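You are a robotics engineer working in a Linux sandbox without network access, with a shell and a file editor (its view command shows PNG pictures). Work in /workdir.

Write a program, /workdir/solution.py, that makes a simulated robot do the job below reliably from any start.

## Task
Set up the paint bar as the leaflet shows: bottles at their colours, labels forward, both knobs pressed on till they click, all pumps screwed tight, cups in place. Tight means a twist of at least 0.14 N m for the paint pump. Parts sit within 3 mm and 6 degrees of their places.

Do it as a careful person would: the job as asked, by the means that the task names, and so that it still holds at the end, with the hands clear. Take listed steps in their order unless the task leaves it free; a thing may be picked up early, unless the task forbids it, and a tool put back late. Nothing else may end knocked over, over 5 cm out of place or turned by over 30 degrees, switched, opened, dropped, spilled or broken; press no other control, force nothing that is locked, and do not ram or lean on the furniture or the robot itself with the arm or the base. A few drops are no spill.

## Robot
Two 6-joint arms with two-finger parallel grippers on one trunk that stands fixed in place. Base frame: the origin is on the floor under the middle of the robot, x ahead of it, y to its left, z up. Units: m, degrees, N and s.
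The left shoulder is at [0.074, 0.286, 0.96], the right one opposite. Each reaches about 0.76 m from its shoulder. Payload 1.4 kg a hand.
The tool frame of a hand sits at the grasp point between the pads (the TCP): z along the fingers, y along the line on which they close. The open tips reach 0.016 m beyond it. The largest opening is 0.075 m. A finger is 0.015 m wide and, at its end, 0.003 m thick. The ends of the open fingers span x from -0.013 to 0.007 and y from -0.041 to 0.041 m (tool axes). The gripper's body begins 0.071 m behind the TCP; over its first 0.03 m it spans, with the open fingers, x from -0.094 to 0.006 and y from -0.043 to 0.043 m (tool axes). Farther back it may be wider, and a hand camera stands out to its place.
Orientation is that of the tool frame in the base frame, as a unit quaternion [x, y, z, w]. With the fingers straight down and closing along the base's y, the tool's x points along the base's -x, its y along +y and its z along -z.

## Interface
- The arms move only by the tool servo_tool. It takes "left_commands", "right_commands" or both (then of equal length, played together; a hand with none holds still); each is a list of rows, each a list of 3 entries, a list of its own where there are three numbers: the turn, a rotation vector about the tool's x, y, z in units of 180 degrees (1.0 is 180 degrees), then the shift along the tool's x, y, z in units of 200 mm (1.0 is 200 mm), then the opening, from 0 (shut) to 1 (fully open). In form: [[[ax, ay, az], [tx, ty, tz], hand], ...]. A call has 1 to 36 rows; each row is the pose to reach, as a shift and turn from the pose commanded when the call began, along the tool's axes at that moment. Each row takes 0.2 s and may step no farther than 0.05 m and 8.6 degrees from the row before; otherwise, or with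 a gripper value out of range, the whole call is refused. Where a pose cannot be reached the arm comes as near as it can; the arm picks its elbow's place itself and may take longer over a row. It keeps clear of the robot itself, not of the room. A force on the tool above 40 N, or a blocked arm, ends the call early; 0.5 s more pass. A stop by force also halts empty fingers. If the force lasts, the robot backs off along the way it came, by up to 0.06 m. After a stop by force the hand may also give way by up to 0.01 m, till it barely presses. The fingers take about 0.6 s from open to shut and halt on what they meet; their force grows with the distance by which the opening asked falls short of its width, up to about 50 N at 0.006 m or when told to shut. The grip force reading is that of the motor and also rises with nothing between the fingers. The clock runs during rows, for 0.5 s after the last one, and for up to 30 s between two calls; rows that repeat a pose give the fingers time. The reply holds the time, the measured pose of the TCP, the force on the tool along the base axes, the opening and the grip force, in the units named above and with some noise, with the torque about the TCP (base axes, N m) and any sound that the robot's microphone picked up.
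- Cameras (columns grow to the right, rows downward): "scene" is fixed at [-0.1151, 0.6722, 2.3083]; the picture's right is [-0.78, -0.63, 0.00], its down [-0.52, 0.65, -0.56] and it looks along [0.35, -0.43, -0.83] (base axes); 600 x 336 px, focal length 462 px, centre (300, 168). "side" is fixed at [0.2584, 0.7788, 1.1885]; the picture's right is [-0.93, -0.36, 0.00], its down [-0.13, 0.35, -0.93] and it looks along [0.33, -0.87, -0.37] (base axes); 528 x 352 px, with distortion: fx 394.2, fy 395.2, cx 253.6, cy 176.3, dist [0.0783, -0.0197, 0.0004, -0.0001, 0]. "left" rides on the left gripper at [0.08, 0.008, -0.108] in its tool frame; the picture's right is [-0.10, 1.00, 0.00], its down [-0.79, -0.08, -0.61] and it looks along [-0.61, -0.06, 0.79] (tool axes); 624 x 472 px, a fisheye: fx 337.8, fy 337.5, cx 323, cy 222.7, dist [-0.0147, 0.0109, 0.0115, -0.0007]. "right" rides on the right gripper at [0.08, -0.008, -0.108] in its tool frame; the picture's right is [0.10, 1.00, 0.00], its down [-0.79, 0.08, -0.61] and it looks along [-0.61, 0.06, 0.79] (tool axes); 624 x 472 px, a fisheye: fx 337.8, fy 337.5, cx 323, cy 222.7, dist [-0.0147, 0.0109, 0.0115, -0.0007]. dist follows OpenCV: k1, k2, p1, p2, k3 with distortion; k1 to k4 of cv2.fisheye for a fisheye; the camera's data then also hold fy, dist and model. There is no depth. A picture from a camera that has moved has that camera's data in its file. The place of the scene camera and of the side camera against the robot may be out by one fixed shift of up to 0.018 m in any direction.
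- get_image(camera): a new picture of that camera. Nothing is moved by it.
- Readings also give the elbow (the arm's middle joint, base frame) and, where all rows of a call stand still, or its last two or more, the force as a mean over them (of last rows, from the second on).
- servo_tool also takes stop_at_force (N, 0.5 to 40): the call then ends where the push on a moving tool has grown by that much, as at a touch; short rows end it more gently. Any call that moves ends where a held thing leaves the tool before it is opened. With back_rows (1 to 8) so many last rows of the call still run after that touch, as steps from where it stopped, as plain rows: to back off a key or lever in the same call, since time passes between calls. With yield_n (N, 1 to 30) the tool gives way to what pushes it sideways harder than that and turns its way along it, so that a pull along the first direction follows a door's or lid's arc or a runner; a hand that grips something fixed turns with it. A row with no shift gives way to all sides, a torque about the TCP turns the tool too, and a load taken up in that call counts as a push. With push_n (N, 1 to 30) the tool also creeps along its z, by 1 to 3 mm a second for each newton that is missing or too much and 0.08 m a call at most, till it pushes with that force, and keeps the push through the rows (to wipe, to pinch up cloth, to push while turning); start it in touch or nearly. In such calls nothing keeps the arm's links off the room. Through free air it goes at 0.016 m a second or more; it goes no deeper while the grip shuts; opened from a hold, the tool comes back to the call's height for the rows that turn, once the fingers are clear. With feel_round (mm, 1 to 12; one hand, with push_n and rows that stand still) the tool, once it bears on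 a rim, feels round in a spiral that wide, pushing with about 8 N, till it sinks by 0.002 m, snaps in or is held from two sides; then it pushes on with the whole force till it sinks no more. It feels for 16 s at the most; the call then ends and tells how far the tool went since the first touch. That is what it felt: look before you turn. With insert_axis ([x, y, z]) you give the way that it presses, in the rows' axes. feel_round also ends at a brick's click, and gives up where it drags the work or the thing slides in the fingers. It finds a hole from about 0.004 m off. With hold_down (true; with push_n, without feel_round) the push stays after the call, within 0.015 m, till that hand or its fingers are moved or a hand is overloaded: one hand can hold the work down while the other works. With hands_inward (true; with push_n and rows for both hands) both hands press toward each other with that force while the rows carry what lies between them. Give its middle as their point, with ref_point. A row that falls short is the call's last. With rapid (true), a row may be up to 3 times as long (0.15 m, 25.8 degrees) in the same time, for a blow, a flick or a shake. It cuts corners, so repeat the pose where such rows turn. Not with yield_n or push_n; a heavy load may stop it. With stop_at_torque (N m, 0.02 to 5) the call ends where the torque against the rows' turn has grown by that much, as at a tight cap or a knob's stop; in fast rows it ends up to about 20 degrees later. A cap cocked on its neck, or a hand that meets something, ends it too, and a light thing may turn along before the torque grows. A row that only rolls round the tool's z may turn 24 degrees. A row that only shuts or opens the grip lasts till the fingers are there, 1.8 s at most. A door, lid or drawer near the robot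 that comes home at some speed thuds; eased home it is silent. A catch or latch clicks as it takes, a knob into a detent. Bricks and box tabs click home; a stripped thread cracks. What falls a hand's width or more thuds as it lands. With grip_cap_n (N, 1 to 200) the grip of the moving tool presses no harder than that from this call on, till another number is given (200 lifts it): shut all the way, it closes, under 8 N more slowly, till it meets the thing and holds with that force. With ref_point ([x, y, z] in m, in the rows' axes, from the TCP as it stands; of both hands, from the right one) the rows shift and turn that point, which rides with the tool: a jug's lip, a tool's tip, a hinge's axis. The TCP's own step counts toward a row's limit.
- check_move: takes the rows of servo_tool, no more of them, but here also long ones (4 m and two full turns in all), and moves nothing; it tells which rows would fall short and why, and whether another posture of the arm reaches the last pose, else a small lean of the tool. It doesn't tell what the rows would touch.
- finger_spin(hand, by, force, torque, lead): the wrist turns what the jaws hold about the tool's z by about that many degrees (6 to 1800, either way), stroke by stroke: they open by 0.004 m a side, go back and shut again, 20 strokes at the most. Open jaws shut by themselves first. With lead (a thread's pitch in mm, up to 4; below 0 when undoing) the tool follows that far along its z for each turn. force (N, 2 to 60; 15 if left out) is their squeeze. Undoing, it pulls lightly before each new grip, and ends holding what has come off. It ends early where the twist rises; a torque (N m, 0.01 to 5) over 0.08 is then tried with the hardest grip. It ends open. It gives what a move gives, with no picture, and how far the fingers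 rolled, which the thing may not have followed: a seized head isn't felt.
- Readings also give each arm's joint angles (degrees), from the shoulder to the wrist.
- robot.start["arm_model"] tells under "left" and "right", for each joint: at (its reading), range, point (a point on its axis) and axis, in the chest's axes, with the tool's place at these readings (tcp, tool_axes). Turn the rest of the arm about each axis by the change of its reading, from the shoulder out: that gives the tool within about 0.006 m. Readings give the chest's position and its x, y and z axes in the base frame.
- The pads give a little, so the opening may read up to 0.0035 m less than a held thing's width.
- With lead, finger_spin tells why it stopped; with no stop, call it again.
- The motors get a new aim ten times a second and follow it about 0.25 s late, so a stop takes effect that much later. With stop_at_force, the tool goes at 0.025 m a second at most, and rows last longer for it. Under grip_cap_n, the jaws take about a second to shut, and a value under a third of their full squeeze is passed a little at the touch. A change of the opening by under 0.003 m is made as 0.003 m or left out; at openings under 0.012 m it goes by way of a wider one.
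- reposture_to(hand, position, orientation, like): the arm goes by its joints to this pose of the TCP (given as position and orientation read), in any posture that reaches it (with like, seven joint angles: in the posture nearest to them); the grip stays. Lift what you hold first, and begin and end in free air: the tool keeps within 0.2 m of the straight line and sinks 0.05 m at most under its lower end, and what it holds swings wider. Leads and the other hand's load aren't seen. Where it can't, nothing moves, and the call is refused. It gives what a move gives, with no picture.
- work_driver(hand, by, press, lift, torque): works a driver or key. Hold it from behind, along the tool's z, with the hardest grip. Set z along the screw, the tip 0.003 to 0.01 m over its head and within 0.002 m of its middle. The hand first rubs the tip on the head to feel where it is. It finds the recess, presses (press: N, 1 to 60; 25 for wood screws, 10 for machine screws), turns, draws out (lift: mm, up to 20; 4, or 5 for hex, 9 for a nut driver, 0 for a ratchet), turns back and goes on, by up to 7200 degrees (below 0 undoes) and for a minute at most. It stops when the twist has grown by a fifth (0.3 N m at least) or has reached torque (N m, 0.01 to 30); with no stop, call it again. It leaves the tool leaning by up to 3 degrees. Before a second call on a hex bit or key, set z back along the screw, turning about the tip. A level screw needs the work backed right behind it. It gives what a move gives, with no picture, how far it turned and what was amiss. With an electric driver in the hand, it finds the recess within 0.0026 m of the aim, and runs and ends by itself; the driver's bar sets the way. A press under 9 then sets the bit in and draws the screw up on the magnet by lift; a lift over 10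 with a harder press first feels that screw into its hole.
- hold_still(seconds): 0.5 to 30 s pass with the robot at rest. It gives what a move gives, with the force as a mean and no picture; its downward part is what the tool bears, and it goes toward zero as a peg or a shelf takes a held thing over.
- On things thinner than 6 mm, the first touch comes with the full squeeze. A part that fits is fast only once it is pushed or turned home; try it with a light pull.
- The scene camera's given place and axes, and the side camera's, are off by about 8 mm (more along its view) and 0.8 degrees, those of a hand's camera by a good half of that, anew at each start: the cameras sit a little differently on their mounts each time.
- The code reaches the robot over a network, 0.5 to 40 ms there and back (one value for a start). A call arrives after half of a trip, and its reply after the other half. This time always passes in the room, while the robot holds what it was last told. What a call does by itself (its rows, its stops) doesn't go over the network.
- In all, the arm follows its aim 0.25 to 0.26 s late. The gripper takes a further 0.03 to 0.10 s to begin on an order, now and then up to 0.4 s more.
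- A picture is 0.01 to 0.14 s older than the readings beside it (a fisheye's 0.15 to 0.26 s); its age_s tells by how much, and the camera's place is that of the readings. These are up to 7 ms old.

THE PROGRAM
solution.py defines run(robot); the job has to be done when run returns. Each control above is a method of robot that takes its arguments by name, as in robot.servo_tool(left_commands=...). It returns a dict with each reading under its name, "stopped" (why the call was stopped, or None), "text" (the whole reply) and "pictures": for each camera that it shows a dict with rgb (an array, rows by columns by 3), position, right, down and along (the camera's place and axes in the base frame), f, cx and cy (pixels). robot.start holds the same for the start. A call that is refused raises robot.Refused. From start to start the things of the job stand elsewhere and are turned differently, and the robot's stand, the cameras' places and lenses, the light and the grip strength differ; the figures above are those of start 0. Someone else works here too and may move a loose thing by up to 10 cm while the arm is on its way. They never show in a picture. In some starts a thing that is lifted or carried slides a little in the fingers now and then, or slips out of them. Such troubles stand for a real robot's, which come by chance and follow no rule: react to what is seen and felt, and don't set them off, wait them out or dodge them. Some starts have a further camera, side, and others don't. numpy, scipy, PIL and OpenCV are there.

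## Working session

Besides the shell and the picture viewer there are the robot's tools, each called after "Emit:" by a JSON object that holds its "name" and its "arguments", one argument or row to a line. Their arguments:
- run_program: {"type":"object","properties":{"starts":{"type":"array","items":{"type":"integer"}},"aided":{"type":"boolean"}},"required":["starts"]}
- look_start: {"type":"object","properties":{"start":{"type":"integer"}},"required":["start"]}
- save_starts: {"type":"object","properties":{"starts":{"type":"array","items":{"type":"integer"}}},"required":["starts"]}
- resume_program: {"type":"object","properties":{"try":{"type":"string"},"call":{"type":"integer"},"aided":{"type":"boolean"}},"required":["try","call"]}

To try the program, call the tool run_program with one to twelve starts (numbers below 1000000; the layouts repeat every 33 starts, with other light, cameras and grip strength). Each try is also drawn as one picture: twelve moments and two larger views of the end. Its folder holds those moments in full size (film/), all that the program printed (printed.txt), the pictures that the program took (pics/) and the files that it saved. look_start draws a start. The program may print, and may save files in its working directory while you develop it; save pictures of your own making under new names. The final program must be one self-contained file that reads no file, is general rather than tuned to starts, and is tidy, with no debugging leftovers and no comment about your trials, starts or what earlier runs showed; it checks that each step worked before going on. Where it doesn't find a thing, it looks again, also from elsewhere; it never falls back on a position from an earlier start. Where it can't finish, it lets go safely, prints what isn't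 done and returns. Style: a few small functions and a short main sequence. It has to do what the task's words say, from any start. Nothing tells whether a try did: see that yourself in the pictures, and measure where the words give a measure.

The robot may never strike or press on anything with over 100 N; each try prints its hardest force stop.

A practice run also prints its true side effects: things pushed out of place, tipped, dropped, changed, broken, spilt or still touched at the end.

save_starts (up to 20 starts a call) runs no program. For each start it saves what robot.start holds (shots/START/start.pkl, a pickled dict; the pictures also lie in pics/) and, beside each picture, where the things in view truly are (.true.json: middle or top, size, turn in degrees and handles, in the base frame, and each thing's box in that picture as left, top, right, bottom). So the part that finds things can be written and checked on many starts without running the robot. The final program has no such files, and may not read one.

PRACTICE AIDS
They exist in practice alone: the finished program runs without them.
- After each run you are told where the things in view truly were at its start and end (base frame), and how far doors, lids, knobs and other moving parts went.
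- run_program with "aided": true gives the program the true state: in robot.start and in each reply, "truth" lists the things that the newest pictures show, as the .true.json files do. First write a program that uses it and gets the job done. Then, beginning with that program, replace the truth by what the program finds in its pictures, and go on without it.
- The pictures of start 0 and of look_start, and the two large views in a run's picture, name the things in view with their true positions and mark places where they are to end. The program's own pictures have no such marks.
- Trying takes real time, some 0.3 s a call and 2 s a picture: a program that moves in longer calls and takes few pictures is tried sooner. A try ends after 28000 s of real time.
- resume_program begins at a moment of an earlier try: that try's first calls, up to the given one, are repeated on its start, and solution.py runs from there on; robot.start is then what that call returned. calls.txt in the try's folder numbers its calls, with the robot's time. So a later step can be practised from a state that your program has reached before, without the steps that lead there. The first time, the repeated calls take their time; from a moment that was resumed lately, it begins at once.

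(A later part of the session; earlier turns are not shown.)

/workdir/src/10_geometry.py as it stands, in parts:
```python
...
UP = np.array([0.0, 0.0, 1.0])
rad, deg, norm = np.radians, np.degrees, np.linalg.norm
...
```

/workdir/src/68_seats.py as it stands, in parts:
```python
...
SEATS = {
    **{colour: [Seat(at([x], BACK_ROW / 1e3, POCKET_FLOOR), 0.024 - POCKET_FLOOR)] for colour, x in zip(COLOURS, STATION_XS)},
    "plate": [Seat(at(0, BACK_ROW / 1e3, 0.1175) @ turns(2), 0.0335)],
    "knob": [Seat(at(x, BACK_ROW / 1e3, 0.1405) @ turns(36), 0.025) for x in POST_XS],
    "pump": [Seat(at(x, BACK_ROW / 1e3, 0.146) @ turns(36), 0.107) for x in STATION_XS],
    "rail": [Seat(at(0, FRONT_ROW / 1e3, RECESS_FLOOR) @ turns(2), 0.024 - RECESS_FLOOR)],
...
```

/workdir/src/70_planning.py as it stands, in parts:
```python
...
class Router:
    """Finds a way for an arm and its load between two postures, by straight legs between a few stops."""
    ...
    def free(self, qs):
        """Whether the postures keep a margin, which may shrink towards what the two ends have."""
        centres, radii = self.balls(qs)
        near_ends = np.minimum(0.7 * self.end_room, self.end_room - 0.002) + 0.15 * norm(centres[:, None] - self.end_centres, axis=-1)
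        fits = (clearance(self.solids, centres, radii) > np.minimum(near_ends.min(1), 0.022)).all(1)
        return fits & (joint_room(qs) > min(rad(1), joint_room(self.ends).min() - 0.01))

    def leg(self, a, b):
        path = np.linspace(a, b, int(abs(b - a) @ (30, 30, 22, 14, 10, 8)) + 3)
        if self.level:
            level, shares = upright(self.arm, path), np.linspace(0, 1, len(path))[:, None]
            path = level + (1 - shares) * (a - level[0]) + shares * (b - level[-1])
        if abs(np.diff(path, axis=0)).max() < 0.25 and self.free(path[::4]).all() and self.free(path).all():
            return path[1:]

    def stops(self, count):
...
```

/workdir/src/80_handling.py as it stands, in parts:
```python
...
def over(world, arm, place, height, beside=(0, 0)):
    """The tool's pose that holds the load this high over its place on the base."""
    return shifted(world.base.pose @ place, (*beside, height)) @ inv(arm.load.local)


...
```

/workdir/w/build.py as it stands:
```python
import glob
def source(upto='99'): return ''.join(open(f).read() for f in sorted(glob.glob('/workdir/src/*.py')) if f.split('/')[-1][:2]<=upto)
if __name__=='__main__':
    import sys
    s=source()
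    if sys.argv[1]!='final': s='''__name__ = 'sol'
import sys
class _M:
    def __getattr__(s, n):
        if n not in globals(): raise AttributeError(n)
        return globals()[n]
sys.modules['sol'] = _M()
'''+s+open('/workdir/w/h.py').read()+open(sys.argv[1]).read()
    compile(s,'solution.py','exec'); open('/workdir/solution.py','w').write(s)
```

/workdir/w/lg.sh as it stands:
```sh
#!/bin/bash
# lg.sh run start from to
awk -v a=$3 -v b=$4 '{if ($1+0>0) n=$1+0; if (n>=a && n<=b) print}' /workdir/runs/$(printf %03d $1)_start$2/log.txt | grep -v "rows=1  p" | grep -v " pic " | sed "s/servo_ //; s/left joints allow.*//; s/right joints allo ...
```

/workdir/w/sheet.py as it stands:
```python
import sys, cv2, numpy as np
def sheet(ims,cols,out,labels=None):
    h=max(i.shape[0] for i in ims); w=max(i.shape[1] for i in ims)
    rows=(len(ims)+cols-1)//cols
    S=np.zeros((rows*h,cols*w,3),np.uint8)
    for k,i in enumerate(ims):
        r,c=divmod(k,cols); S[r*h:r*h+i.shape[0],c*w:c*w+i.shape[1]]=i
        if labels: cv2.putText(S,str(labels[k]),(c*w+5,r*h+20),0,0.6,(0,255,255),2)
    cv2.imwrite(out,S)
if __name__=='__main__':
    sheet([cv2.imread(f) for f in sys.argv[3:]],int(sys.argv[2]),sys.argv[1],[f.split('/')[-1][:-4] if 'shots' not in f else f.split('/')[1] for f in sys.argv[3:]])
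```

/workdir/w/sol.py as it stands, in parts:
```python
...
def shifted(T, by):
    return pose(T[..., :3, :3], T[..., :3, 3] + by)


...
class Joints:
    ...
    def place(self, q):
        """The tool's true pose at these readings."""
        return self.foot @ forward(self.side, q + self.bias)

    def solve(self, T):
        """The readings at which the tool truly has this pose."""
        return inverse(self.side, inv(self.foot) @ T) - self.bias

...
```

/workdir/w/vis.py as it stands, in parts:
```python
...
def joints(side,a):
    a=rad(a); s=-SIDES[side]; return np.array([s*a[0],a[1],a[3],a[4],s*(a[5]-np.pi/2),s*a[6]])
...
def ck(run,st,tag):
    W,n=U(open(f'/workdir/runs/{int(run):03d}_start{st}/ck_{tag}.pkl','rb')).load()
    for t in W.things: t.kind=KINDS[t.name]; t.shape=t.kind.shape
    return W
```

Emit:
{"name": "run_program", "arguments": {
  "starts": [0,13,22],
  "aided": true
}}

```text
start 0: the program ran to its end; ended at 339 s after 297 calls; force stops 0; side effects: pb yellow is still touched; picture: runs/013_start0/film.png
truly, at the start (base frame, m): paint bar base middle [0.553, -0.079, 0.816], turned -95.0 degrees; white paint bottle middle [0.726, 0.201, 0.808], turned -83.0 degrees; portion cup middle [0.46, 0.313, 0.762], turned -90.0 degrees; yellow paint bottle middle [0.535, 0.225, 0.814], turned -94.0 degrees; portion cup middle [0.457, 0.204, 0.762], turned 136.0 degrees; red paint bottle middle [0.717, 0.285, 0.808], turned -167.0 degrees; portion cup middle [0.39, 0.313, 0.762], turned -90.0 degrees; blue paint bottle middle [0.535, 0.313, 0.814], turned -96.0 degrees; portion cup middle [0.372, 0.199, 0.762], turned 154.0 degrees; neck plate middle [0.511, -0.309, 0.758], turned 2.0 degrees; cup rail middle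 [0.51, 0.137, 0.754], turned 0.0 degrees; paint pump middle [0.424, -0.411, 0.761], turned -14.0 degrees; paint pump middle [0.486, -0.473, 0.823], turned 2.0 degrees; paint pump middle [0.591, -0.43, 0.761], turned -67.0 degrees; paint pump middle [0.727, -0.374, 0.755], turned -25.0 degrees; post knob middle [0.463, -0.357, 0.755], turned 37.0 degrees
truly, at the end (base frame, m): paint bar base middle [0.415, -0.087, 0.816], turned -91.0 degrees; white paint bottle middle [0.448, 0.011, 0.816], turned -91.0 degrees; portion cup middle [0.46, 0.313, 0.762], turned -90.0 degrees; yellow paint bottle middle [0.442, -0.056, 0.832], turned -94.0 degrees; portion cup middle [0.457, 0.204, 0.762], turned 136.0 degrees; red paint bottle middle [0.717, 0.285, 0.808], turned -167.0 degrees; portion cup middle [0.39, 0.313, 0.762], turned -90.0 degrees; blue paint bottle middle [0.535, 0.313, 0.814], turned -96.0 degrees; portion cup middle [0.372, 0.199, 0.762], turned 154.0 degrees; neck plate middle [0.511, -0.309, 0.758], turned 2.0 degrees; cup rail middle [0.51, 0.137, 0.754], turned 0.0 degrees; paint pump middle [0.424, -0.411, 0.761], turned -14.0 degrees; paint pump middle [0.486, -0.473, 0.823], turned 2.0 degrees; paint pump middle [0.591, -0.43, 0.761], turned -67.0 degrees; paint pump middle [0.727, -0.374, 0.755], turned -25.0 degrees; post knob middle [0.463, -0.357, 0.755], turned 37.0 degrees
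[survey] call 50 t=51 cpu=20
missing []
[base] call 69 t=93 cpu=21
base [406.7 -87.8 740.3] -91.4
white plan left 2.3 False tilt 60 signs [ 4.9 -0.8  0.  -0.6]
white plan left 2.0 True tilt 45 signs [ 4.9 -0.8  0.  -0.6]
in after 39 calls
white true [-98.6  31.3  76. ] yaw 0 tilt 0 z [0.748, 0.884]
[white] call 157 t=192 cpu=22
yellow plan left 2.0 True tilt 45 signs [ 4.7 -2.   0.  -0.9]
TROUBLE the yellow does not go into its seat
[trouble] call 297 t=339 cpu=23

start 13: the program ran to its end; ended at 353 s after 278 calls; force stops 0; side effects: pb blue is still touched; picture: runs/013_start13/film.png
truly, at the start (base frame, m): paint bar base middle [0.491, 0.194, 0.816], turned 155.0 degrees; white paint bottle middle [0.625, 0.475, 0.814], turned -85.0 degrees; portion cup middle [0.458, 0.589, 0.762], turned 152.0 degrees; yellow paint bottle middle [0.524, 0.468, 0.814], turned -179.0 degrees; portion cup middle [0.46, 0.483, 0.762], turned -90.0 degrees; red paint bottle middle [0.717, 0.513, 0.808], turned -136.0 degrees; portion cup middle [0.39, 0.563, 0.762], turned -90.0 degrees; blue paint bottle middle [0.535, 0.563, 0.814], turned -96.0 degrees; portion cup middle [0.372, 0.465, 0.762], turned 33.0 degrees; neck plate middle [0.511, -0.048, 0.758], turned 0.0 degrees; cup rail middle [0.51, 0.387, 0.754], turned 0.0 degrees; paint pump middle [0.418, -0.235, 0.761], turned -168.0 degrees; paint pump middle [0.479, -0.21, 0.823], turned 0.0 degrees; paint pump middle [0.533, -0.254, 0.761], turned 123.0 degrees; paint pump middle [0.662, -0.176, 0.761], turned -78.0 degrees; post knob middle [0.397, -0.147, 0.755], turned -88.0 degrees
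truly, at the end (base frame, m): paint bar base middle [0.384, 0.171, 0.816], turned -91.0 degrees; white paint bottle middle [0.416, 0.269, 0.816], turned -91.0 degrees; portion cup middle [0.458, 0.589, 0.762], turned 152.0 degrees; yellow paint bottle middle [0.415, 0.203, 0.816], turned -91.0 degrees; portion cup middle [0.46, 0.483, 0.762], turned -90.0 degrees; red paint bottle middle [0.414, 0.137, 0.816], turned -90.0 degrees; portion cup middle [0.39, 0.563, 0.762], turned -90.0 degrees; blue paint bottle middle [0.535, 0.563, 0.84], turned -96.0 degrees; portion cup middle [0.372, 0.465, 0.762], turned 33.0 degrees; neck plate middle [0.511, -0.048, 0.758], turned 0.0 degrees; cup rail middle [0.51, 0.387, 0.754], turned 0.0 degrees; paint pump middle [0.418, -0.235, 0.761], turned -168.0 degrees; paint pump middle [0.479, -0.21, 0.823], turned 0.0 degrees; paint pump middle [0.533, -0.254, 0.761], turned 123.0 degrees; paint pump middle [0.662, -0.176, 0.761], turned -78.0 degrees; post knob middle [0.397, -0.147, 0.755], turned -88.0 degrees
[survey] call 50 t=49 cpu=21
missing []
[base] call 106 t=151 cpu=22
base [382.  171.1 740.4] -90.6
white plan left 1.8 True tilt 45 signs [ 2.2 -1.1  0.   0. ]
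in after 10 calls
white true [-98.5  30.3  76. ] yaw 0 tilt 0 z [0.748, 0.884]
[white] call 141 t=190 cpu=23
yellow plan left 1.6 True tilt 30 signs [ 0.8 -3.3 -1.   0. ]
in after 22 calls
yellow true [-32.5  30.4  76. ] yaw 0 tilt 0 z [0.748, 0.884
[yellow] call 199 t=259 cpu=27
red plan left 2.2 False tilt 60 signs [ 2.7 -2.9  0.   0. ]
red plan left 1.5 True tilt 30 signs [ 4.1 -5.2  0.   0. ]
in after 10 calls
red true [33.5 30.6 76. ] yaw 1 tilt 0 z [0.748, 0.884] | mi
[red] call 261 t=332 cpu=31
blue plan left 2.3 True tilt 45 signs [ 1.6 -3.6  0.   0. ]
TROUBLE the left arm finds no free way
[trouble] call 278 t=352 cpu=34

start 22: the program ran to its end; ended at 379 s after 337 calls; force stops 0; side effects: pb red is still touched; picture: runs/013_start22/film.png
truly, at the start (base frame, m): paint bar base middle [0.543, -0.079, 0.816], turned -86.0 degrees; white paint bottle middle [0.718, 0.222, 0.808], turned 26.0 degrees; portion cup middle [0.46, 0.313, 0.762], turned -90.0 degrees; yellow paint bottle middle [0.533, 0.215, 0.814], turned -154.0 degrees; portion cup middle [0.46, 0.233, 0.762], turned -90.0 degrees; red paint bottle middle [0.625, 0.313, 0.814], turned -87.0 degrees; portion cup middle [0.403, 0.304, 0.762], turned -169.0 degrees; blue paint bottle middle [0.535, 0.313, 0.814], turned -96.0 degrees; portion cup middle [0.39, 0.233, 0.762], turned -90.0 degrees; neck plate middle [0.522, -0.312, 0.758], turned -2.0 degrees; cup rail middle [0.51, 0.137, 0.754], turned 0.0 degrees; paint pump middle [0.385, -0.431, 0.758], turned -158.0 degrees; paint pump middle [0.5, -0.445, 0.761], turned -95.0 degrees; paint pump middle [0.573, -0.509, 0.761], turned -107.0 degrees; paint pump middle [0.641, -0.407, 0.761], turned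 -54.0 degrees; post knob middle [0.414, -0.377, 0.761], turned -92.0 degrees
truly, at the end (base frame, m): paint bar base middle [0.397, -0.087, 0.816], turned -91.0 degrees; white paint bottle middle [0.429, 0.012, 0.816], turned -90.0 degrees; portion cup middle [0.46, 0.313, 0.762], turned -90.0 degrees; yellow paint bottle middle [0.427, -0.053, 0.816], turned -90.0 degrees; portion cup middle [0.46, 0.233, 0.762], turned -90.0 degrees; red paint bottle middle [0.428, -0.119, 0.831], turned -93.0 degrees; portion cup middle [0.403, 0.304, 0.762], turned -169.0 degrees; blue paint bottle middle [0.535, 0.313, 0.814], turned -96.0 degrees; portion cup middle [0.39, 0.233, 0.762], turned -90.0 degrees; neck plate middle [0.522, -0.312, 0.758], turned -2.0 degrees; cup rail middle [0.51, 0.137, 0.754], turned 0.0 degrees; paint pump middle [0.385, -0.431, 0.758], turned -158.0 degrees; paint pump middle [0.5, -0.445, 0.761], turned -95.0 degrees; paint pump middle [0.573, -0.509, 0.761], turned -107.0 degrees; paint pump middle [0.641, -0.407, 0.761], turned -54.0 degrees; post knob middle [0.414, -0.377, 0.761], turned -92.0 degrees
[survey] call 50 t=49 cpu=20
missing []
[base] call 68 t=90 cpu=21
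base [401.9 -92.9 740.3] -91.1
white plan left 3.1 True tilt 60 signs [ 0.7  0.  -1.  -2.4]
in after 39 calls
white true [-99.5  30.3  76. ] yaw 1 tilt 0 z [0.748, 0.884]
[white] call 137 t=164 cpu=22
yellow plan left 1.6 False tilt 30 signs [ 1.7 -2.6 -0.3  0. ]
yellow plan left 1.5 True tilt 30 signs [ 4.  -2.6 -0.3  0. ]
in after 29 calls
yellow true [-34.5  29.4  76. ] yaw 1 tilt 0 z [0.748, 0.884
[yellow] call 216 t=249 cpu=24
red plan left 3.1 True tilt 60 signs [ 1.5 -0.2  0.  -0.2]
TROUBLE the red does not go into its seat
[trouble] call 337 t=379 cpu=26
```

```bash
cd /workdir; w/lg.sh 13 0 176 236 | sed 's/ F=\[[^]]*\] w=[0-9.]*//; s/t=[0-9.]* //' | cut -c1-150; w/lg.sh 13 13 51 106 | grep "P0" | cut -c1-150
```

```text
176 l rows=8 p=[ 439. -56.4 1041.3] err=[-0.1 -0.1 5. ] 0.3 trim=[-0.1 0. 0.5 -0.1 -0.2 0.1] 
177 l rows=6 p=[438. -58.6 907.3] err=[-0.6 -0.4 1.1] 0.2 trim=[-0. 0.2 0.5 -0.1 -0.1 0.1] 
178 r rows=1 {'grip_cap_n': 200} p=[ 264. -472.6 1029.3] 
179 r rows=16 p=[ 486.2 -132.9 903. ] err=[ 1. 0.8 -1.5] 1.0 trim=[-0. 0.3 -0.2 0.4 -0.3 -0.1] 
180 l rows=2 p=[437.3 -57.6 897.1] err=[-0.4 0.6 -1.2] 0.2 trim=[-0. 0.2 0.4 -0.1 -0.1 0.1] 
# look 182 l bas 0.51/212(1) yel 0.58/54(0)
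# look 184 r bas 0.50/112(3) yel 0.13/79!(1)
185 l rows=2 p=[439.4 -56.6 896.4] err=[-0. -0.2 -1. ] 0.2 trim=[-0. 0.2 0.4 0. -0.1 0.1] 
186 l rows=2 p=[440.3 -56.1 897.3] err=[ 0.6 -0. -0. ] 0.1 trim=[-0. 0.1 0.4 0. -0.1 0.1] 
187 l rows=9 p=[440.8 -56.3 892.2] err=[ 1. -0.2 4.9] 0.4 trim=[-0. 0.1 0.4 0. -0.1 0.1] P-2.7
188 l rows=3 p=[440.5 -55.8 895.8] err=[ 0.9 0.3 -2.5] 0.4 trim=[-0.1 -0.3 0.5 -0. -0.1 0.1] 
189 l rows=2 p=[440.1 -57.4 896. ] err=[ 0.3 -1.5 -1.2] 0.4 trim=[-0.1 -0.6 0.6 0. -0.2 0.1] 
190 l rows=2 p=[439. -56.1 896.4] err=[ 0.1 0.7 -0.8] 0.4 trim=[-0.1 -0.7 0.6 0. -0.1 0.1] 
191 l rows=2 p=[437.4 -57.4 897.1] err=[-0.6 0.4 -0.1] 0.1 trim=[-0. -0.7 0.6 0.1 -0. 0.1] 
192 l rows=8 p=[439.4 -59.6 895. ] err=[ 1.5 -1.7 7.9] 1.3 trim=[-0. -0.7 0.6 0.1 -0. 0.1] P-2.7
193 l rows=3 p=[438.1 -56.6 897. ] err=[-0.2 0.8 -1.1] 0.2 trim=[-0. -0.7 0.4 0.2 -0. 0.1] 
194 l rows=2 p=[440.4 -57.5 899.3] err=[ 0.4 -0.6 2.2] 0.4 trim=[-0. -0.5 0.4 0.2 0.1 0.1] 
195 l rows=2 p=[440.9 -56.3 899. ] err=[ 0.2 -0.2 1.9] 0.2 trim=[-0. -0.3 0.4 0.2 0.2 0.1] 
196 l rows=2 p=[440.4 -55. 897.2] err=[-0.5 0.9 0.1] 0.3 trim=[-0.1 -0.2 0.4 0.1 0.1 0.1] 
197 l rows=2 p=[440.1 -55.7 897.5] err=[-0.8 0.2 0.5] 0.3 trim=[-0.1 -0. 0.4 -0. -0.1 0.1] 
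198 l rows=6 p=[440.2 -57.6 892.9] err=[-0.2 -1. 5.9] 0.3 trim=[-0.1 -0. 0.4 -0. -0.1 0.1] P-2.7
199 l rows=3 p=[439.2 -57.2 895.5] err=[ 0.1 0.6 -2.5] 0.4 trim=[-0.1 -0.4 0.4 -0.1 -0.1 0.1] 
200 l rows=2 p=[438.1 -57. 895.5] err=[ 1.2 0.1 -1.5] 0.2 trim=[-0.2 -0.7 0.8 -0.2 -0.1 0.1] 
201 l rows=2 p=[436.6 -56.5 896.7] err=[-0.3 0.6 -0.3] 0.2 trim=[-0.2 -0.7 0.6 -0.1 -0.1 0.1] 
202 l rows=8 p=[438.2 -60.1 894.9] err=[ 1.4 -2.9 8. ] 1.6 trim=[-0.2 -0.7 0.6 -0.1 -0.1 0.1] P-2.7
203 l rows=3 p=[436.8 -57.3 896.1] err=[-0.1 -0.2 -1.8] 0.3 trim=[-0.1 -0.7 0. 0.8 0. 0.1] 
204 l rows=2 p=[437.1 -56.5 898.3] err=[-1.3 0.6 -0.6] 0.3 trim=[-0.1 -0.7 -0.1 0.8 -0. 0.1] 
205 l rows=2 p=[439.8 -57.2 901.4] err=[ 0.3 -1.2 2.6] 0.3 trim=[-0. -0.6 0. 0.5 0. 0.1] 
# look 207 l bas 0.50/204(2) yel 0.58/53(0)
# look 209 r bas 0.51/112(0) yel 0.14/81!(0)
210 l rows=2 p=[442. -56.7 901.9] err=[ 1.1 -0.5 4. ] 0.4 trim=[-0.1 -0.4 0.5 0.2 0. 0.2] 
211 l rows=2 p=[441.1 -56.4 899.6] err=[ 0.2 -0.2 1.7] 0.3 trim=[-0.1 -0.1 0.4 0.2 -0. 0.1] 
212 l rows=2 p=[441.1 -56.4 899.6] err=[ 0.3 -0.2 1.8] 0.4 trim=[-0.1 0.1 0.4 0.2 -0. 0.2] 
213 l rows=2 p=[440.9 -57. 896.8] err=[ 0.2 -0.6 -1. ] 0.3 trim=[-0.1 0. 0.5 0.1 -0.1 0.2] 
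214 l rows=6 p=[440.1 -57.1 891.9] err=[0.1 0.1 4.1] 0.3 trim=[-0.1 0. 0.5 0.1 -0.1 0.2] P-2.7
215 l rows=3 p=[439. -57.9 895.7] err=[ 0. 0.2 -3. ] 0.5 trim=[-0. -0.4 0.5 0.2 0.3 0.2] 
216 l rows=2 p=[437.6 -55.5 896.2] err=[-1.3 0.3 -1.5] 0.4 trim=[-0.1 -0.4 0.5 0.1 0.2 0.2] 
217 l rows=2 p=[439.4 -53.9 896.2] err=[-1.2 0.1 -1.4] 0.3 trim=[-0. -0.4 0.3 0.1 0.1 0.2] 
218 l rows=2 p=[439.6 -53.6 896.2] err=[-1. 0.4 -1.4] 0.1 trim=[-0. -0.4 -0.1 0.2 0.1 0.2] 
219 l rows=2 p=[441.6 -54. 899.6] err=[1.1 0.1 2.1] 0.1 trim=[-0. -0.4 0.1 0. 0.1 0.2] 
220 l rows=7 p=[442.8 -56.5 894.1] err=[ 2.3 -2.3 6.6] 1.0 trim=[-0. -0.4 0.1 0. 0.1 0.2] P-2.7
221 l rows=3 p=[441.1 -54.4 896.4] err=[ 1.3 0.4 -2.1] 0.1 trim=[-0.1 -0.7 0. 0.4 0.1 0.2] 
222 l rows=2 p=[440.5 -56.3 899.5] err=[1.8 0.2 2. ] 0.2 trim=[-0.2 -0.7 0.1 0.4 0. 0.1] 
223 l rows=2 p=[437.3 -59.2 898.6] err=[-0.1 -1.4 1.2] 0.2 trim=[-0.2 -0.7 0.3 0.3 0. 0.1] 
224 l rows=2 p=[438.1 -58.6 898.3] err=[ 0.7 -0.8 0.9] 0.2 trim=[-0.2 -0.7 0.5 0.3 -0.1 0.1] 
225 l rows=2 p=[437.6 -55.2 895.9] err=[-0.6 1.8 -1.5] 0.3 trim=[-0.2 -0.7 0.4 0.4 -0.1 0.1] 
226 l rows=7 p=[439. -55.9 893.6] err=[0.5 0.8 6.2] 0.6 trim=[-0.2 -0.7 0.4 0.4 -0.1 0.1] P-2.7
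227 l rows=3 p=[438.8 -55.3 898.6] err=[-0.2 0.7 0.3] 0.4 trim=[-0.2 -0.7 0.4 0.3 0.2 0.1] 
228 l rows=2 p=[441.5 -55.4 899.2] err=[-0.9 -0.1 1.9] 0.3 trim=[-0.2 -0.3 0.1 0.3 0.2 0. ] 
229 l rows=2 p=[443. -55.1 899.9] err=[0.7 0.2 2.6] 0.1 trim=[-0.2 -0.1 0.2 0.2 0.1 0. ] 
230 l rows=2 p=[442.3 -55.8 898. ] err=[-0. -0.5 0.8] 0.4 trim=[-0.2 0.1 0.1 0.3 0.1 0.1] 
231 l rows=2 p=[441.5 -56.4 897.7] err=[-0.2 -0.4 0.5] 0.1 trim=[-0.2 0.1 0.2 0.3 0.1 0.1] 
232 l rows=6 p=[440.5 -58.6 892.9] err=[-0.1 -1.4 5.7] 0.1 trim=[-0.2 0.1 0.2 0.3 0.1 0.1] P-2.7
233 l rows=3 p=[440.5 -57.3 894.2] err=[-0. -0.1 -4. ] 0.3 trim=[-0.2 -0.3 0. 0.7 0.1 0.1] 
234 l rows=2 p=[438.9 -57.2 897.1] err=[ 0.3 -0.5 -2.1] 0.3 trim=[-0.2 -0.7 0.3 0.6 0.1 0.1] 
# look 236 l bas 0.49/210(2) yel 0.56/53(0)
62 t=93.0 l rows=26 p=[367.2 170.5 770.2] F=[-9.7, -3.8, 0.9] w=23.0 err=[-67.4 4.5 1.2] 20.7 trim=[-0. 0.3 0. -0.1 -0. 0. ] P0.0
63 t=97.2 l rows=18 p=[402.5 170.5 770.1] F=[-13.8, 0.4, 8.9] w=16.6 err=[-99.7 6.1 2.7] 24.6 trim=[-0. 0.3 0. -0.1 -0. 0. ] P0.0
64 t=99.3 l rows=8 p=[398.7 169.5 771.3] F=[0.1, -0.7, 1.5] w=16.3 err=[-3.8 -1. 1.2] 2.2 trim=[-0. 0.3 0. -0.1 -0. 0. ] P0.0
81 t=119.8 l rows=6 p=[390.3 169.7 770.3] F=[-7.8, 0.1, 0.3] w=16.3 err=[-42.2 3.4 -0.1] 9.4 trim=[-0. 0.1 0.1 -0.3 -0.2 0.1] P0.0
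82 t=122.1 l rows=9 p=[392.2 170.2 770. ] F=[-13.8, -1.3, 2.7] w=16.3 err=[-82.6 4. -1.2] 18.2 trim=[-0. 0.1 0.1 -0.3 -0.2 0.1] P0.0
83 t=124.0 l rows=7 p=[388.7 169.4 770.7] F=[-2.8, -1.2, 0.0] w=16.3 err=[-3.5 -0.8 0.7] 0.9 trim=[-0. 0.1 0.1 -0.3 -0.2 0.1] P0.0
100 t=144.8 l rows=6 p=[411. 168.8 769.8] F=[-4.6, 0.5, -1.2] w=16.3 err=[-20.3 2.4 0.1] 4.5 trim=[-0. 0.1 0.1 -0.1 0. -0. ] P0.0
101 t=146.3 l rows=5 p=[416.2 169.8 770. ] F=[-4.5, -0.2, 1.2] w=16.3 err=[-35.9 2.3 -0.1] 7.9 trim=[-0. 0.1 0.1 -0.1 0. -0. ] P0.0
102 t=147.6 l rows=4 p=[415. 169.3 770.3] F=[0.6, -0.8, -1.4] w=16.3 err=[-1.2 -0.5 0.3] 0.2 trim=[-0. 0.1 0.1 -0.1 0. -0. ] P0.0
```

```bash
cd /workdir/w; grep "look" ../runs/013_start22/log.txt | sed -n '24,34p' | cut -c1-80; python sv.py 13 0 182 184 13/22 $(grep "look" ../runs/013_start22/log.txt | tail -2 | awk '{print $3}')
```

```text
#  look 187 l bas 0.56/224(1) yel 0.58/70(0)
#  look 189 r bas 0.61/91(0) yel 0.61/56(1)
#  look 212 r bas 0.64/66(0) yel 0.60/46(2)
#  look 216 r bas 0.62/70(0) yel 0.58/86(1)
#  look 223 l red 0.54/63(1)
#  look 226 l red 0.55/62(2)
#  look 231 l red 0.61/41(1)
#  look 239 l bas 0.41/95!(3) red 0.07/34!(0)
#  look 241 r bas 0.56/146(1) red 0.27/72!(4)
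#  look 264 l bas 0.37/113!(2) red 0.10/34!(0)
#  look 266 r bas 0.58/146(0) red 0.13/76!(1)
```

View /workdir/w/a.png

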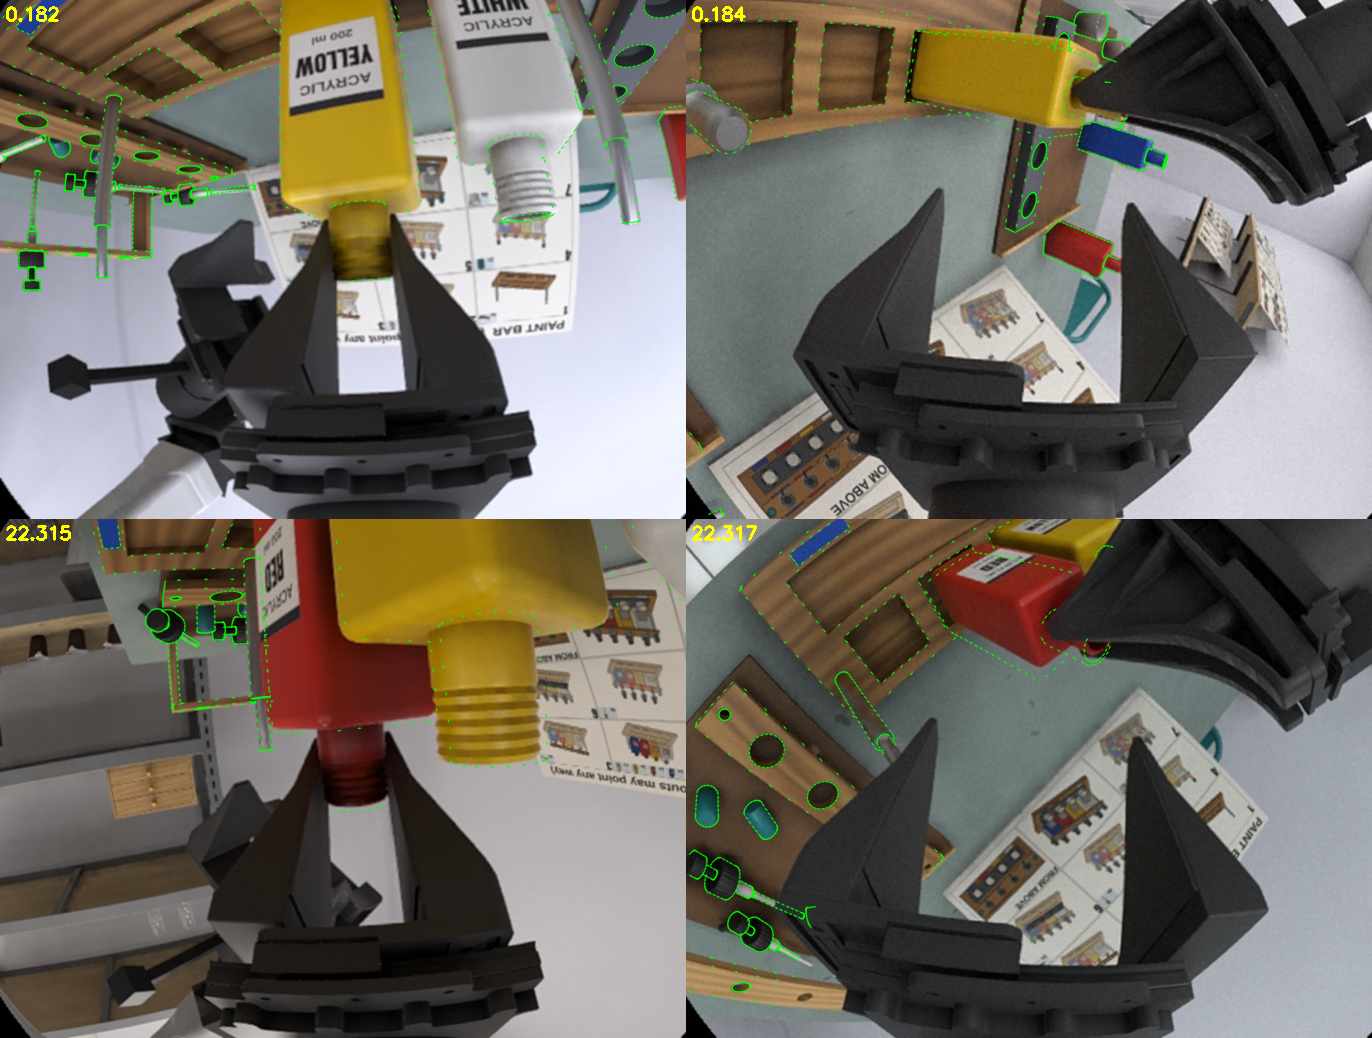

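```bash
cd /workdir/w; cat > t22.py <<'E'
from vis import *
W=ck(13,13,'trouble'); arm=W.arms[0]; seat=SEATS['blue'][0]
goal=arm.joints.solve(over(W,arm,seat.poses[0],seat.depth+0.012)); R=Router(W,arm,goal)
print(deg(R.ends),R.end_room.min(1),R.end_room.argmin(1),R.free(R.ends),len(R.stops(100)))
S=R.stops(30); print(len(S),[int(R.leg(S[0],s) is not None) for s in S[1:]],[int(R.leg(s,S[1]) is not None) for s in S[2:]])
for h in (0.04,0.08,0.13):
  for k in (0,1):
    q=arm.joints.solve(shifted(arm.joints.place(R.ends[k]),UP*h)); print(h,k,deg(q),R.free(q[None]),R.leg(R.ends[k],q) is not None)
E
python t22.py
```

```text
[[ 37.52  57.61  41.75  65.71  41.4   68.03]
 [-34.43   6.98 124.42   2.58  -2.63  -3.34]] [0.03 0.01] [81 78] [ True  True] 26
20 [0, 1, 1, 1, 0, 1, 1, 1, 0, 1, 1, 1, 1, 1, 1, 1, 1, 0, 1] [0, 0, 0, 0, 0, 0, 0, 0, 0, 0, 0, 0, 0, 0, 0, 0, 0, 0]
0.04 0 [37.51 63.52 21.01 80.53 41.39 68.02] [False] False
0.04 1 [-34.4    3.42 118.49  12.07  -2.61  -3.33] [False] False
0.08 0 [ 37.5   76.88 -14.5  102.67  41.39  68.  ] [False] False
0.08 1 [-34.38   1.33 111.32  21.32  -2.59  -3.31] [False] False
0.13 0 [ 37.49  80.77 -31.94 116.21  41.39  67.98] [False] False
0.13 1 [-34.35   0.69 100.58  32.7   -2.57  -3.29] [ True] False
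```

```bash
cd /workdir; ls; wc -l src/* w/*.py | tail -70; cat src/00_head.py src/10_geometry.py
```

```text
pics
runs
shots
solution.py
src
start0
w
    12 src/00_head.py
   155 src/10_geometry.py
    39 src/15_paints.py
   163 src/20_shapes.py
    81 src/22_body.py
    31 src/25_kinds.py
   135 src/30_views.py
   111 src/40_belief.py
    88 src/50_finding.py
   132 src/55_arm.py
   199 src/60_world.py
    43 src/65_grips.py
    14 src/68_seats.py
   176 src/70_planning.py
    81 src/75_looking.py
   146 src/80_handling.py
    14 w/build.py
    39 w/camfit.py
    43 w/dev.py
    34 w/dry.py
    28 w/e1.py
    22 w/e2.py
    42 w/errfit.py
    32 w/errfit2.py
    38 w/gauge.py
    16 w/gview.py
    62 w/h.py
    38 w/kin.py
    19 w/meas.py
    24 w/ortho.py
    15 w/p_body.py
    76 w/sfm.py
    11 w/sheet.py
  1039 w/sol.py
    16 w/stats0.py
    19 w/sv.py
    17 w/t1.py
    22 w/t10.py
    25 w/t11.py
    16 w/t12.py
    22 w/t13.py
    13 w/t14.py
    14 w/t15.py
     9 w/t16.py
    13 w/t17.py
    35 w/t18.py
    10 w/t19.py
    24 w/t2.py
    18 w/t20.py
    19 w/t21.py
     8 w/t22.py
    16 w/t23.py
     5 w/t24.py
    23 w/t25.py
    27 w/t26.py
     7 w/t27.py
    47 w/t3.py
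    36 w/t4.py
    18 w/t5.py
    21 w/t6.py
    14 w/t7.py
    19 w/t8.py
    12 w/t9.py
    12 w/truth.py
     8 w/up.py
    76 w/vis.py
  3839 total
"""Sets up the paint bar in the leaflet's order: bottles, neck plate, knobs, pumps, cup rail, cups."""
from collections import namedtuple
from functools import cached_property

import cv2
import numpy as np
from scipy.sparse.csgraph import dijkstra
from scipy.spatial.distance import cdist
from scipy.spatial.transform import Rotation

cv2.setNumThreads(1)

# ---------------------------------------------------------------- poses

UP = np.array([0.0, 0.0, 1.0])
rad, deg, norm = np.radians, np.degrees, np.linalg.norm


def unit(v):
    return v / np.maximum(norm(v, axis=-1, keepdims=True), 1e-12)


def wrap(angle, period=2 * np.pi):
    return (angle + period / 2) % period - period / 2


def rot(axis, angle):
    """Rotation matrices about the x (0), y (1) or z (2) axis."""
    angle = np.asarray(angle, float)
    i, j = (axis + 1) % 3, (axis + 2) % 3
    R = np.zeros(angle.shape + (3, 3))
    R[..., axis, axis] = 1
    R[..., i, i] = R[..., j, j] = np.cos(angle)
    R[..., j, i] = np.sin(angle)
    R[..., i, j] = -np.sin(angle)
    return R


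def pose(R=np.eye(3), p=(0, 0, 0)):
    R, p = np.asarray(R, float), np.asarray(p, float)
    T = np.zeros(np.broadcast_shapes(R.shape[:-2], p.shape[:-1]) + (4, 4))
    T[..., :3, :3], T[..., :3, 3], T[..., 3, 3] = R, p, 1
    return T


def at(x=0.0, y=0.0, z=0.0, yaw=0.0):
    return pose(rot(2, yaw), np.stack(np.broadcast_arrays(x, y, z), -1))


def inv(T):
    R = np.swapaxes(T[..., :3, :3], -1, -2)
    return pose(R, -(R @ T[..., :3, 3:])[..., 0])


def apply(T, points):
    """Points (n, 3) under one pose or many: (..., n, 3)."""
    points = np.asarray(points, float)
    shift = T[..., :3, 3] if points.ndim == 1 else T[..., None, :3, 3]
    return points @ np.swapaxes(T[..., :3, :3], -1, -2) + shift


def shifted(T, by):
    return pose(T[..., :3, :3], T[..., :3, 3] + by)


def rotvec(R):
    return Rotation.from_matrix(R[..., :3, :3]).as_rotvec()


def nudged(T, step):
    """T turned about its own origin by step[:3] and shifted by step[3:], both in outer axes."""
    return pose(Rotation.from_rotvec(step[..., :3]).as_matrix() @ T[..., :3, :3], T[..., :3, 3] + step[..., 3:])


def gap(A, B):
    """The step that nudges A into B."""
    return np.concatenate([rotvec(B[..., :3, :3] @ np.swapaxes(A[..., :3, :3], -1, -2)), (B - A)[..., :3, 3]], -1)


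def between(A, B, shares):
    return nudged(A, np.outer(shares, gap(A, B)))


def heading(T):
    return np.arctan2(T[..., 1, 0], T[..., 0, 0])


def lean(T):
    return np.arccos(np.clip(T[..., 2, 2], -1, 1))


def grid(*axes):
    return [a.ravel() for a in np.meshgrid(*axes, indexing="ij")]


# ---------------------------------------------------------------- the arms' kinematics

SIDES = {"left": 1, "right": -1}
UPPER_ARM, FOREARM, ELBOW_BEND, WRIST = 0.264, 0.2522, rad(13.76), 0.0738
TCP_FROM_WRIST = np.array([0.044, 0.0, 0.1664])
JOINT_MIN = rad([-125, -60, 24, -88, -88, -118])
JOINT_MAX = rad([125, 118, 160, 88, 88, 118])


def shoulder(side):
    return np.array([0.06, 0.3 * SIDES[side], 0.96])


def chain(side, q):
    """The six joints' axes, a point on each, and the tool's pose."""
    q1, q2, q3, q4, q5, q6 = np.moveaxis(np.asarray(q, float), -1, 0)
    turret = rot(2, q1)
    wrist = turret @ rot(1, q2 + q3 + q4)
    tool = wrist @ rot(0, q5) @ rot(2, q6)
    p2 = shoulder(side) + 0.02 * turret[..., 0]
    p3 = p2 + UPPER_ARM * (turret @ rot(1, q2))[..., 2]
    p4 = p3 + FOREARM * (turret @ rot(1, q2 + q3 - ELBOW_BEND))[..., 2]
    p5 = p4 + WRIST * wrist[..., 2]
    across = turret[..., 1]
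    axes = np.stack([turret[..., 2], across, across, across, wrist[..., 0], tool[..., 2]], -2)
    points = np.stack([shoulder(side) + 0 * p2, p2, p3, p4, p5, p5], -2)
    return axes, points, pose(tool, p5 + tool @ TCP_FROM_WRIST)


def forward(side, q):
    return chain(side, q)[2]


def inverse(side, T):
    """Joint angles, elbow up; out of reach shows as an elbow below its range."""
    centre = T[..., :3, 3] - T[..., :3, :3] @ TCP_FROM_WRIST - shoulder(side)
    q1 = np.arctan2(centre[..., 1], centre[..., 0])
    M = rot(2, -q1) @ T[..., :3, :3]
    pitch = (np.arctan2(M[..., 0, 2], M[..., 2, 2]) + 0.3) % (2 * np.pi) - 0.3
    out = norm(centre[..., :2], axis=-1) - 0.02 - WRIST * np.sin(pitch)
    high = centre[..., 2] - WRIST * np.cos(pitch)
    cosine = (out ** 2 + high ** 2 - UPPER_ARM ** 2 - FOREARM ** 2) / (2 * UPPER_ARM * FOREARM)
    bend = np.where(cosine < 1, np.arccos(np.clip(cosine, -1, 1)), -np.sqrt(2 * abs(cosine - 1)))
    q2 = np.arctan2(out, high) - np.arctan2(FOREARM * np.sin(bend), UPPER_ARM + FOREARM * np.cos(bend))
    q3 = bend + ELBOW_BEND
    q5 = -np.arcsin(np.clip(M[..., 1, 2], -1, 1))
    return np.stack([q1, q2, q3, pitch - q2 - q3, q5, np.arctan2(M[..., 1, 0], M[..., 1, 1])], -1)


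def joint_room(q):
    return np.minimum(q - JOINT_MIN, JOINT_MAX - q).min(-1)


def jacobian(side, q, point):
    """How a frame at this point of the hand is nudged by each joint: (6, 6)."""
    axes, points, _ = chain(side, q)
    return np.concatenate([axes, np.cross(axes, point - points)], 1).T


def weight_torques(side, q):
    """About what each joint has to hold of the arm's own weight."""
    axes, points, tool = chain(side, q)
    centres = np.r_[(points[1:5] + points[2:]) / 2, [apply(tool, (-0.04, 0, -0.1))]]
    moments = np.cross(centres[:, None] - points, -9.8 * UP) * np.array([1.4, 1.0, 0.45, 0.35, 0.75])[:, None, None]
    return np.tril((moments * axes).sum(-1), 1).sum(0)


def tool_pose(p, azimuth, tilt=0.0, roll=0.0):
    """Fingers down, then tilted to point towards the azimuth, then rolled."""
    return pose(rot(2, azimuth) @ rot(1, np.pi - np.asarray(tilt)) @ rot(2, roll), p)
```

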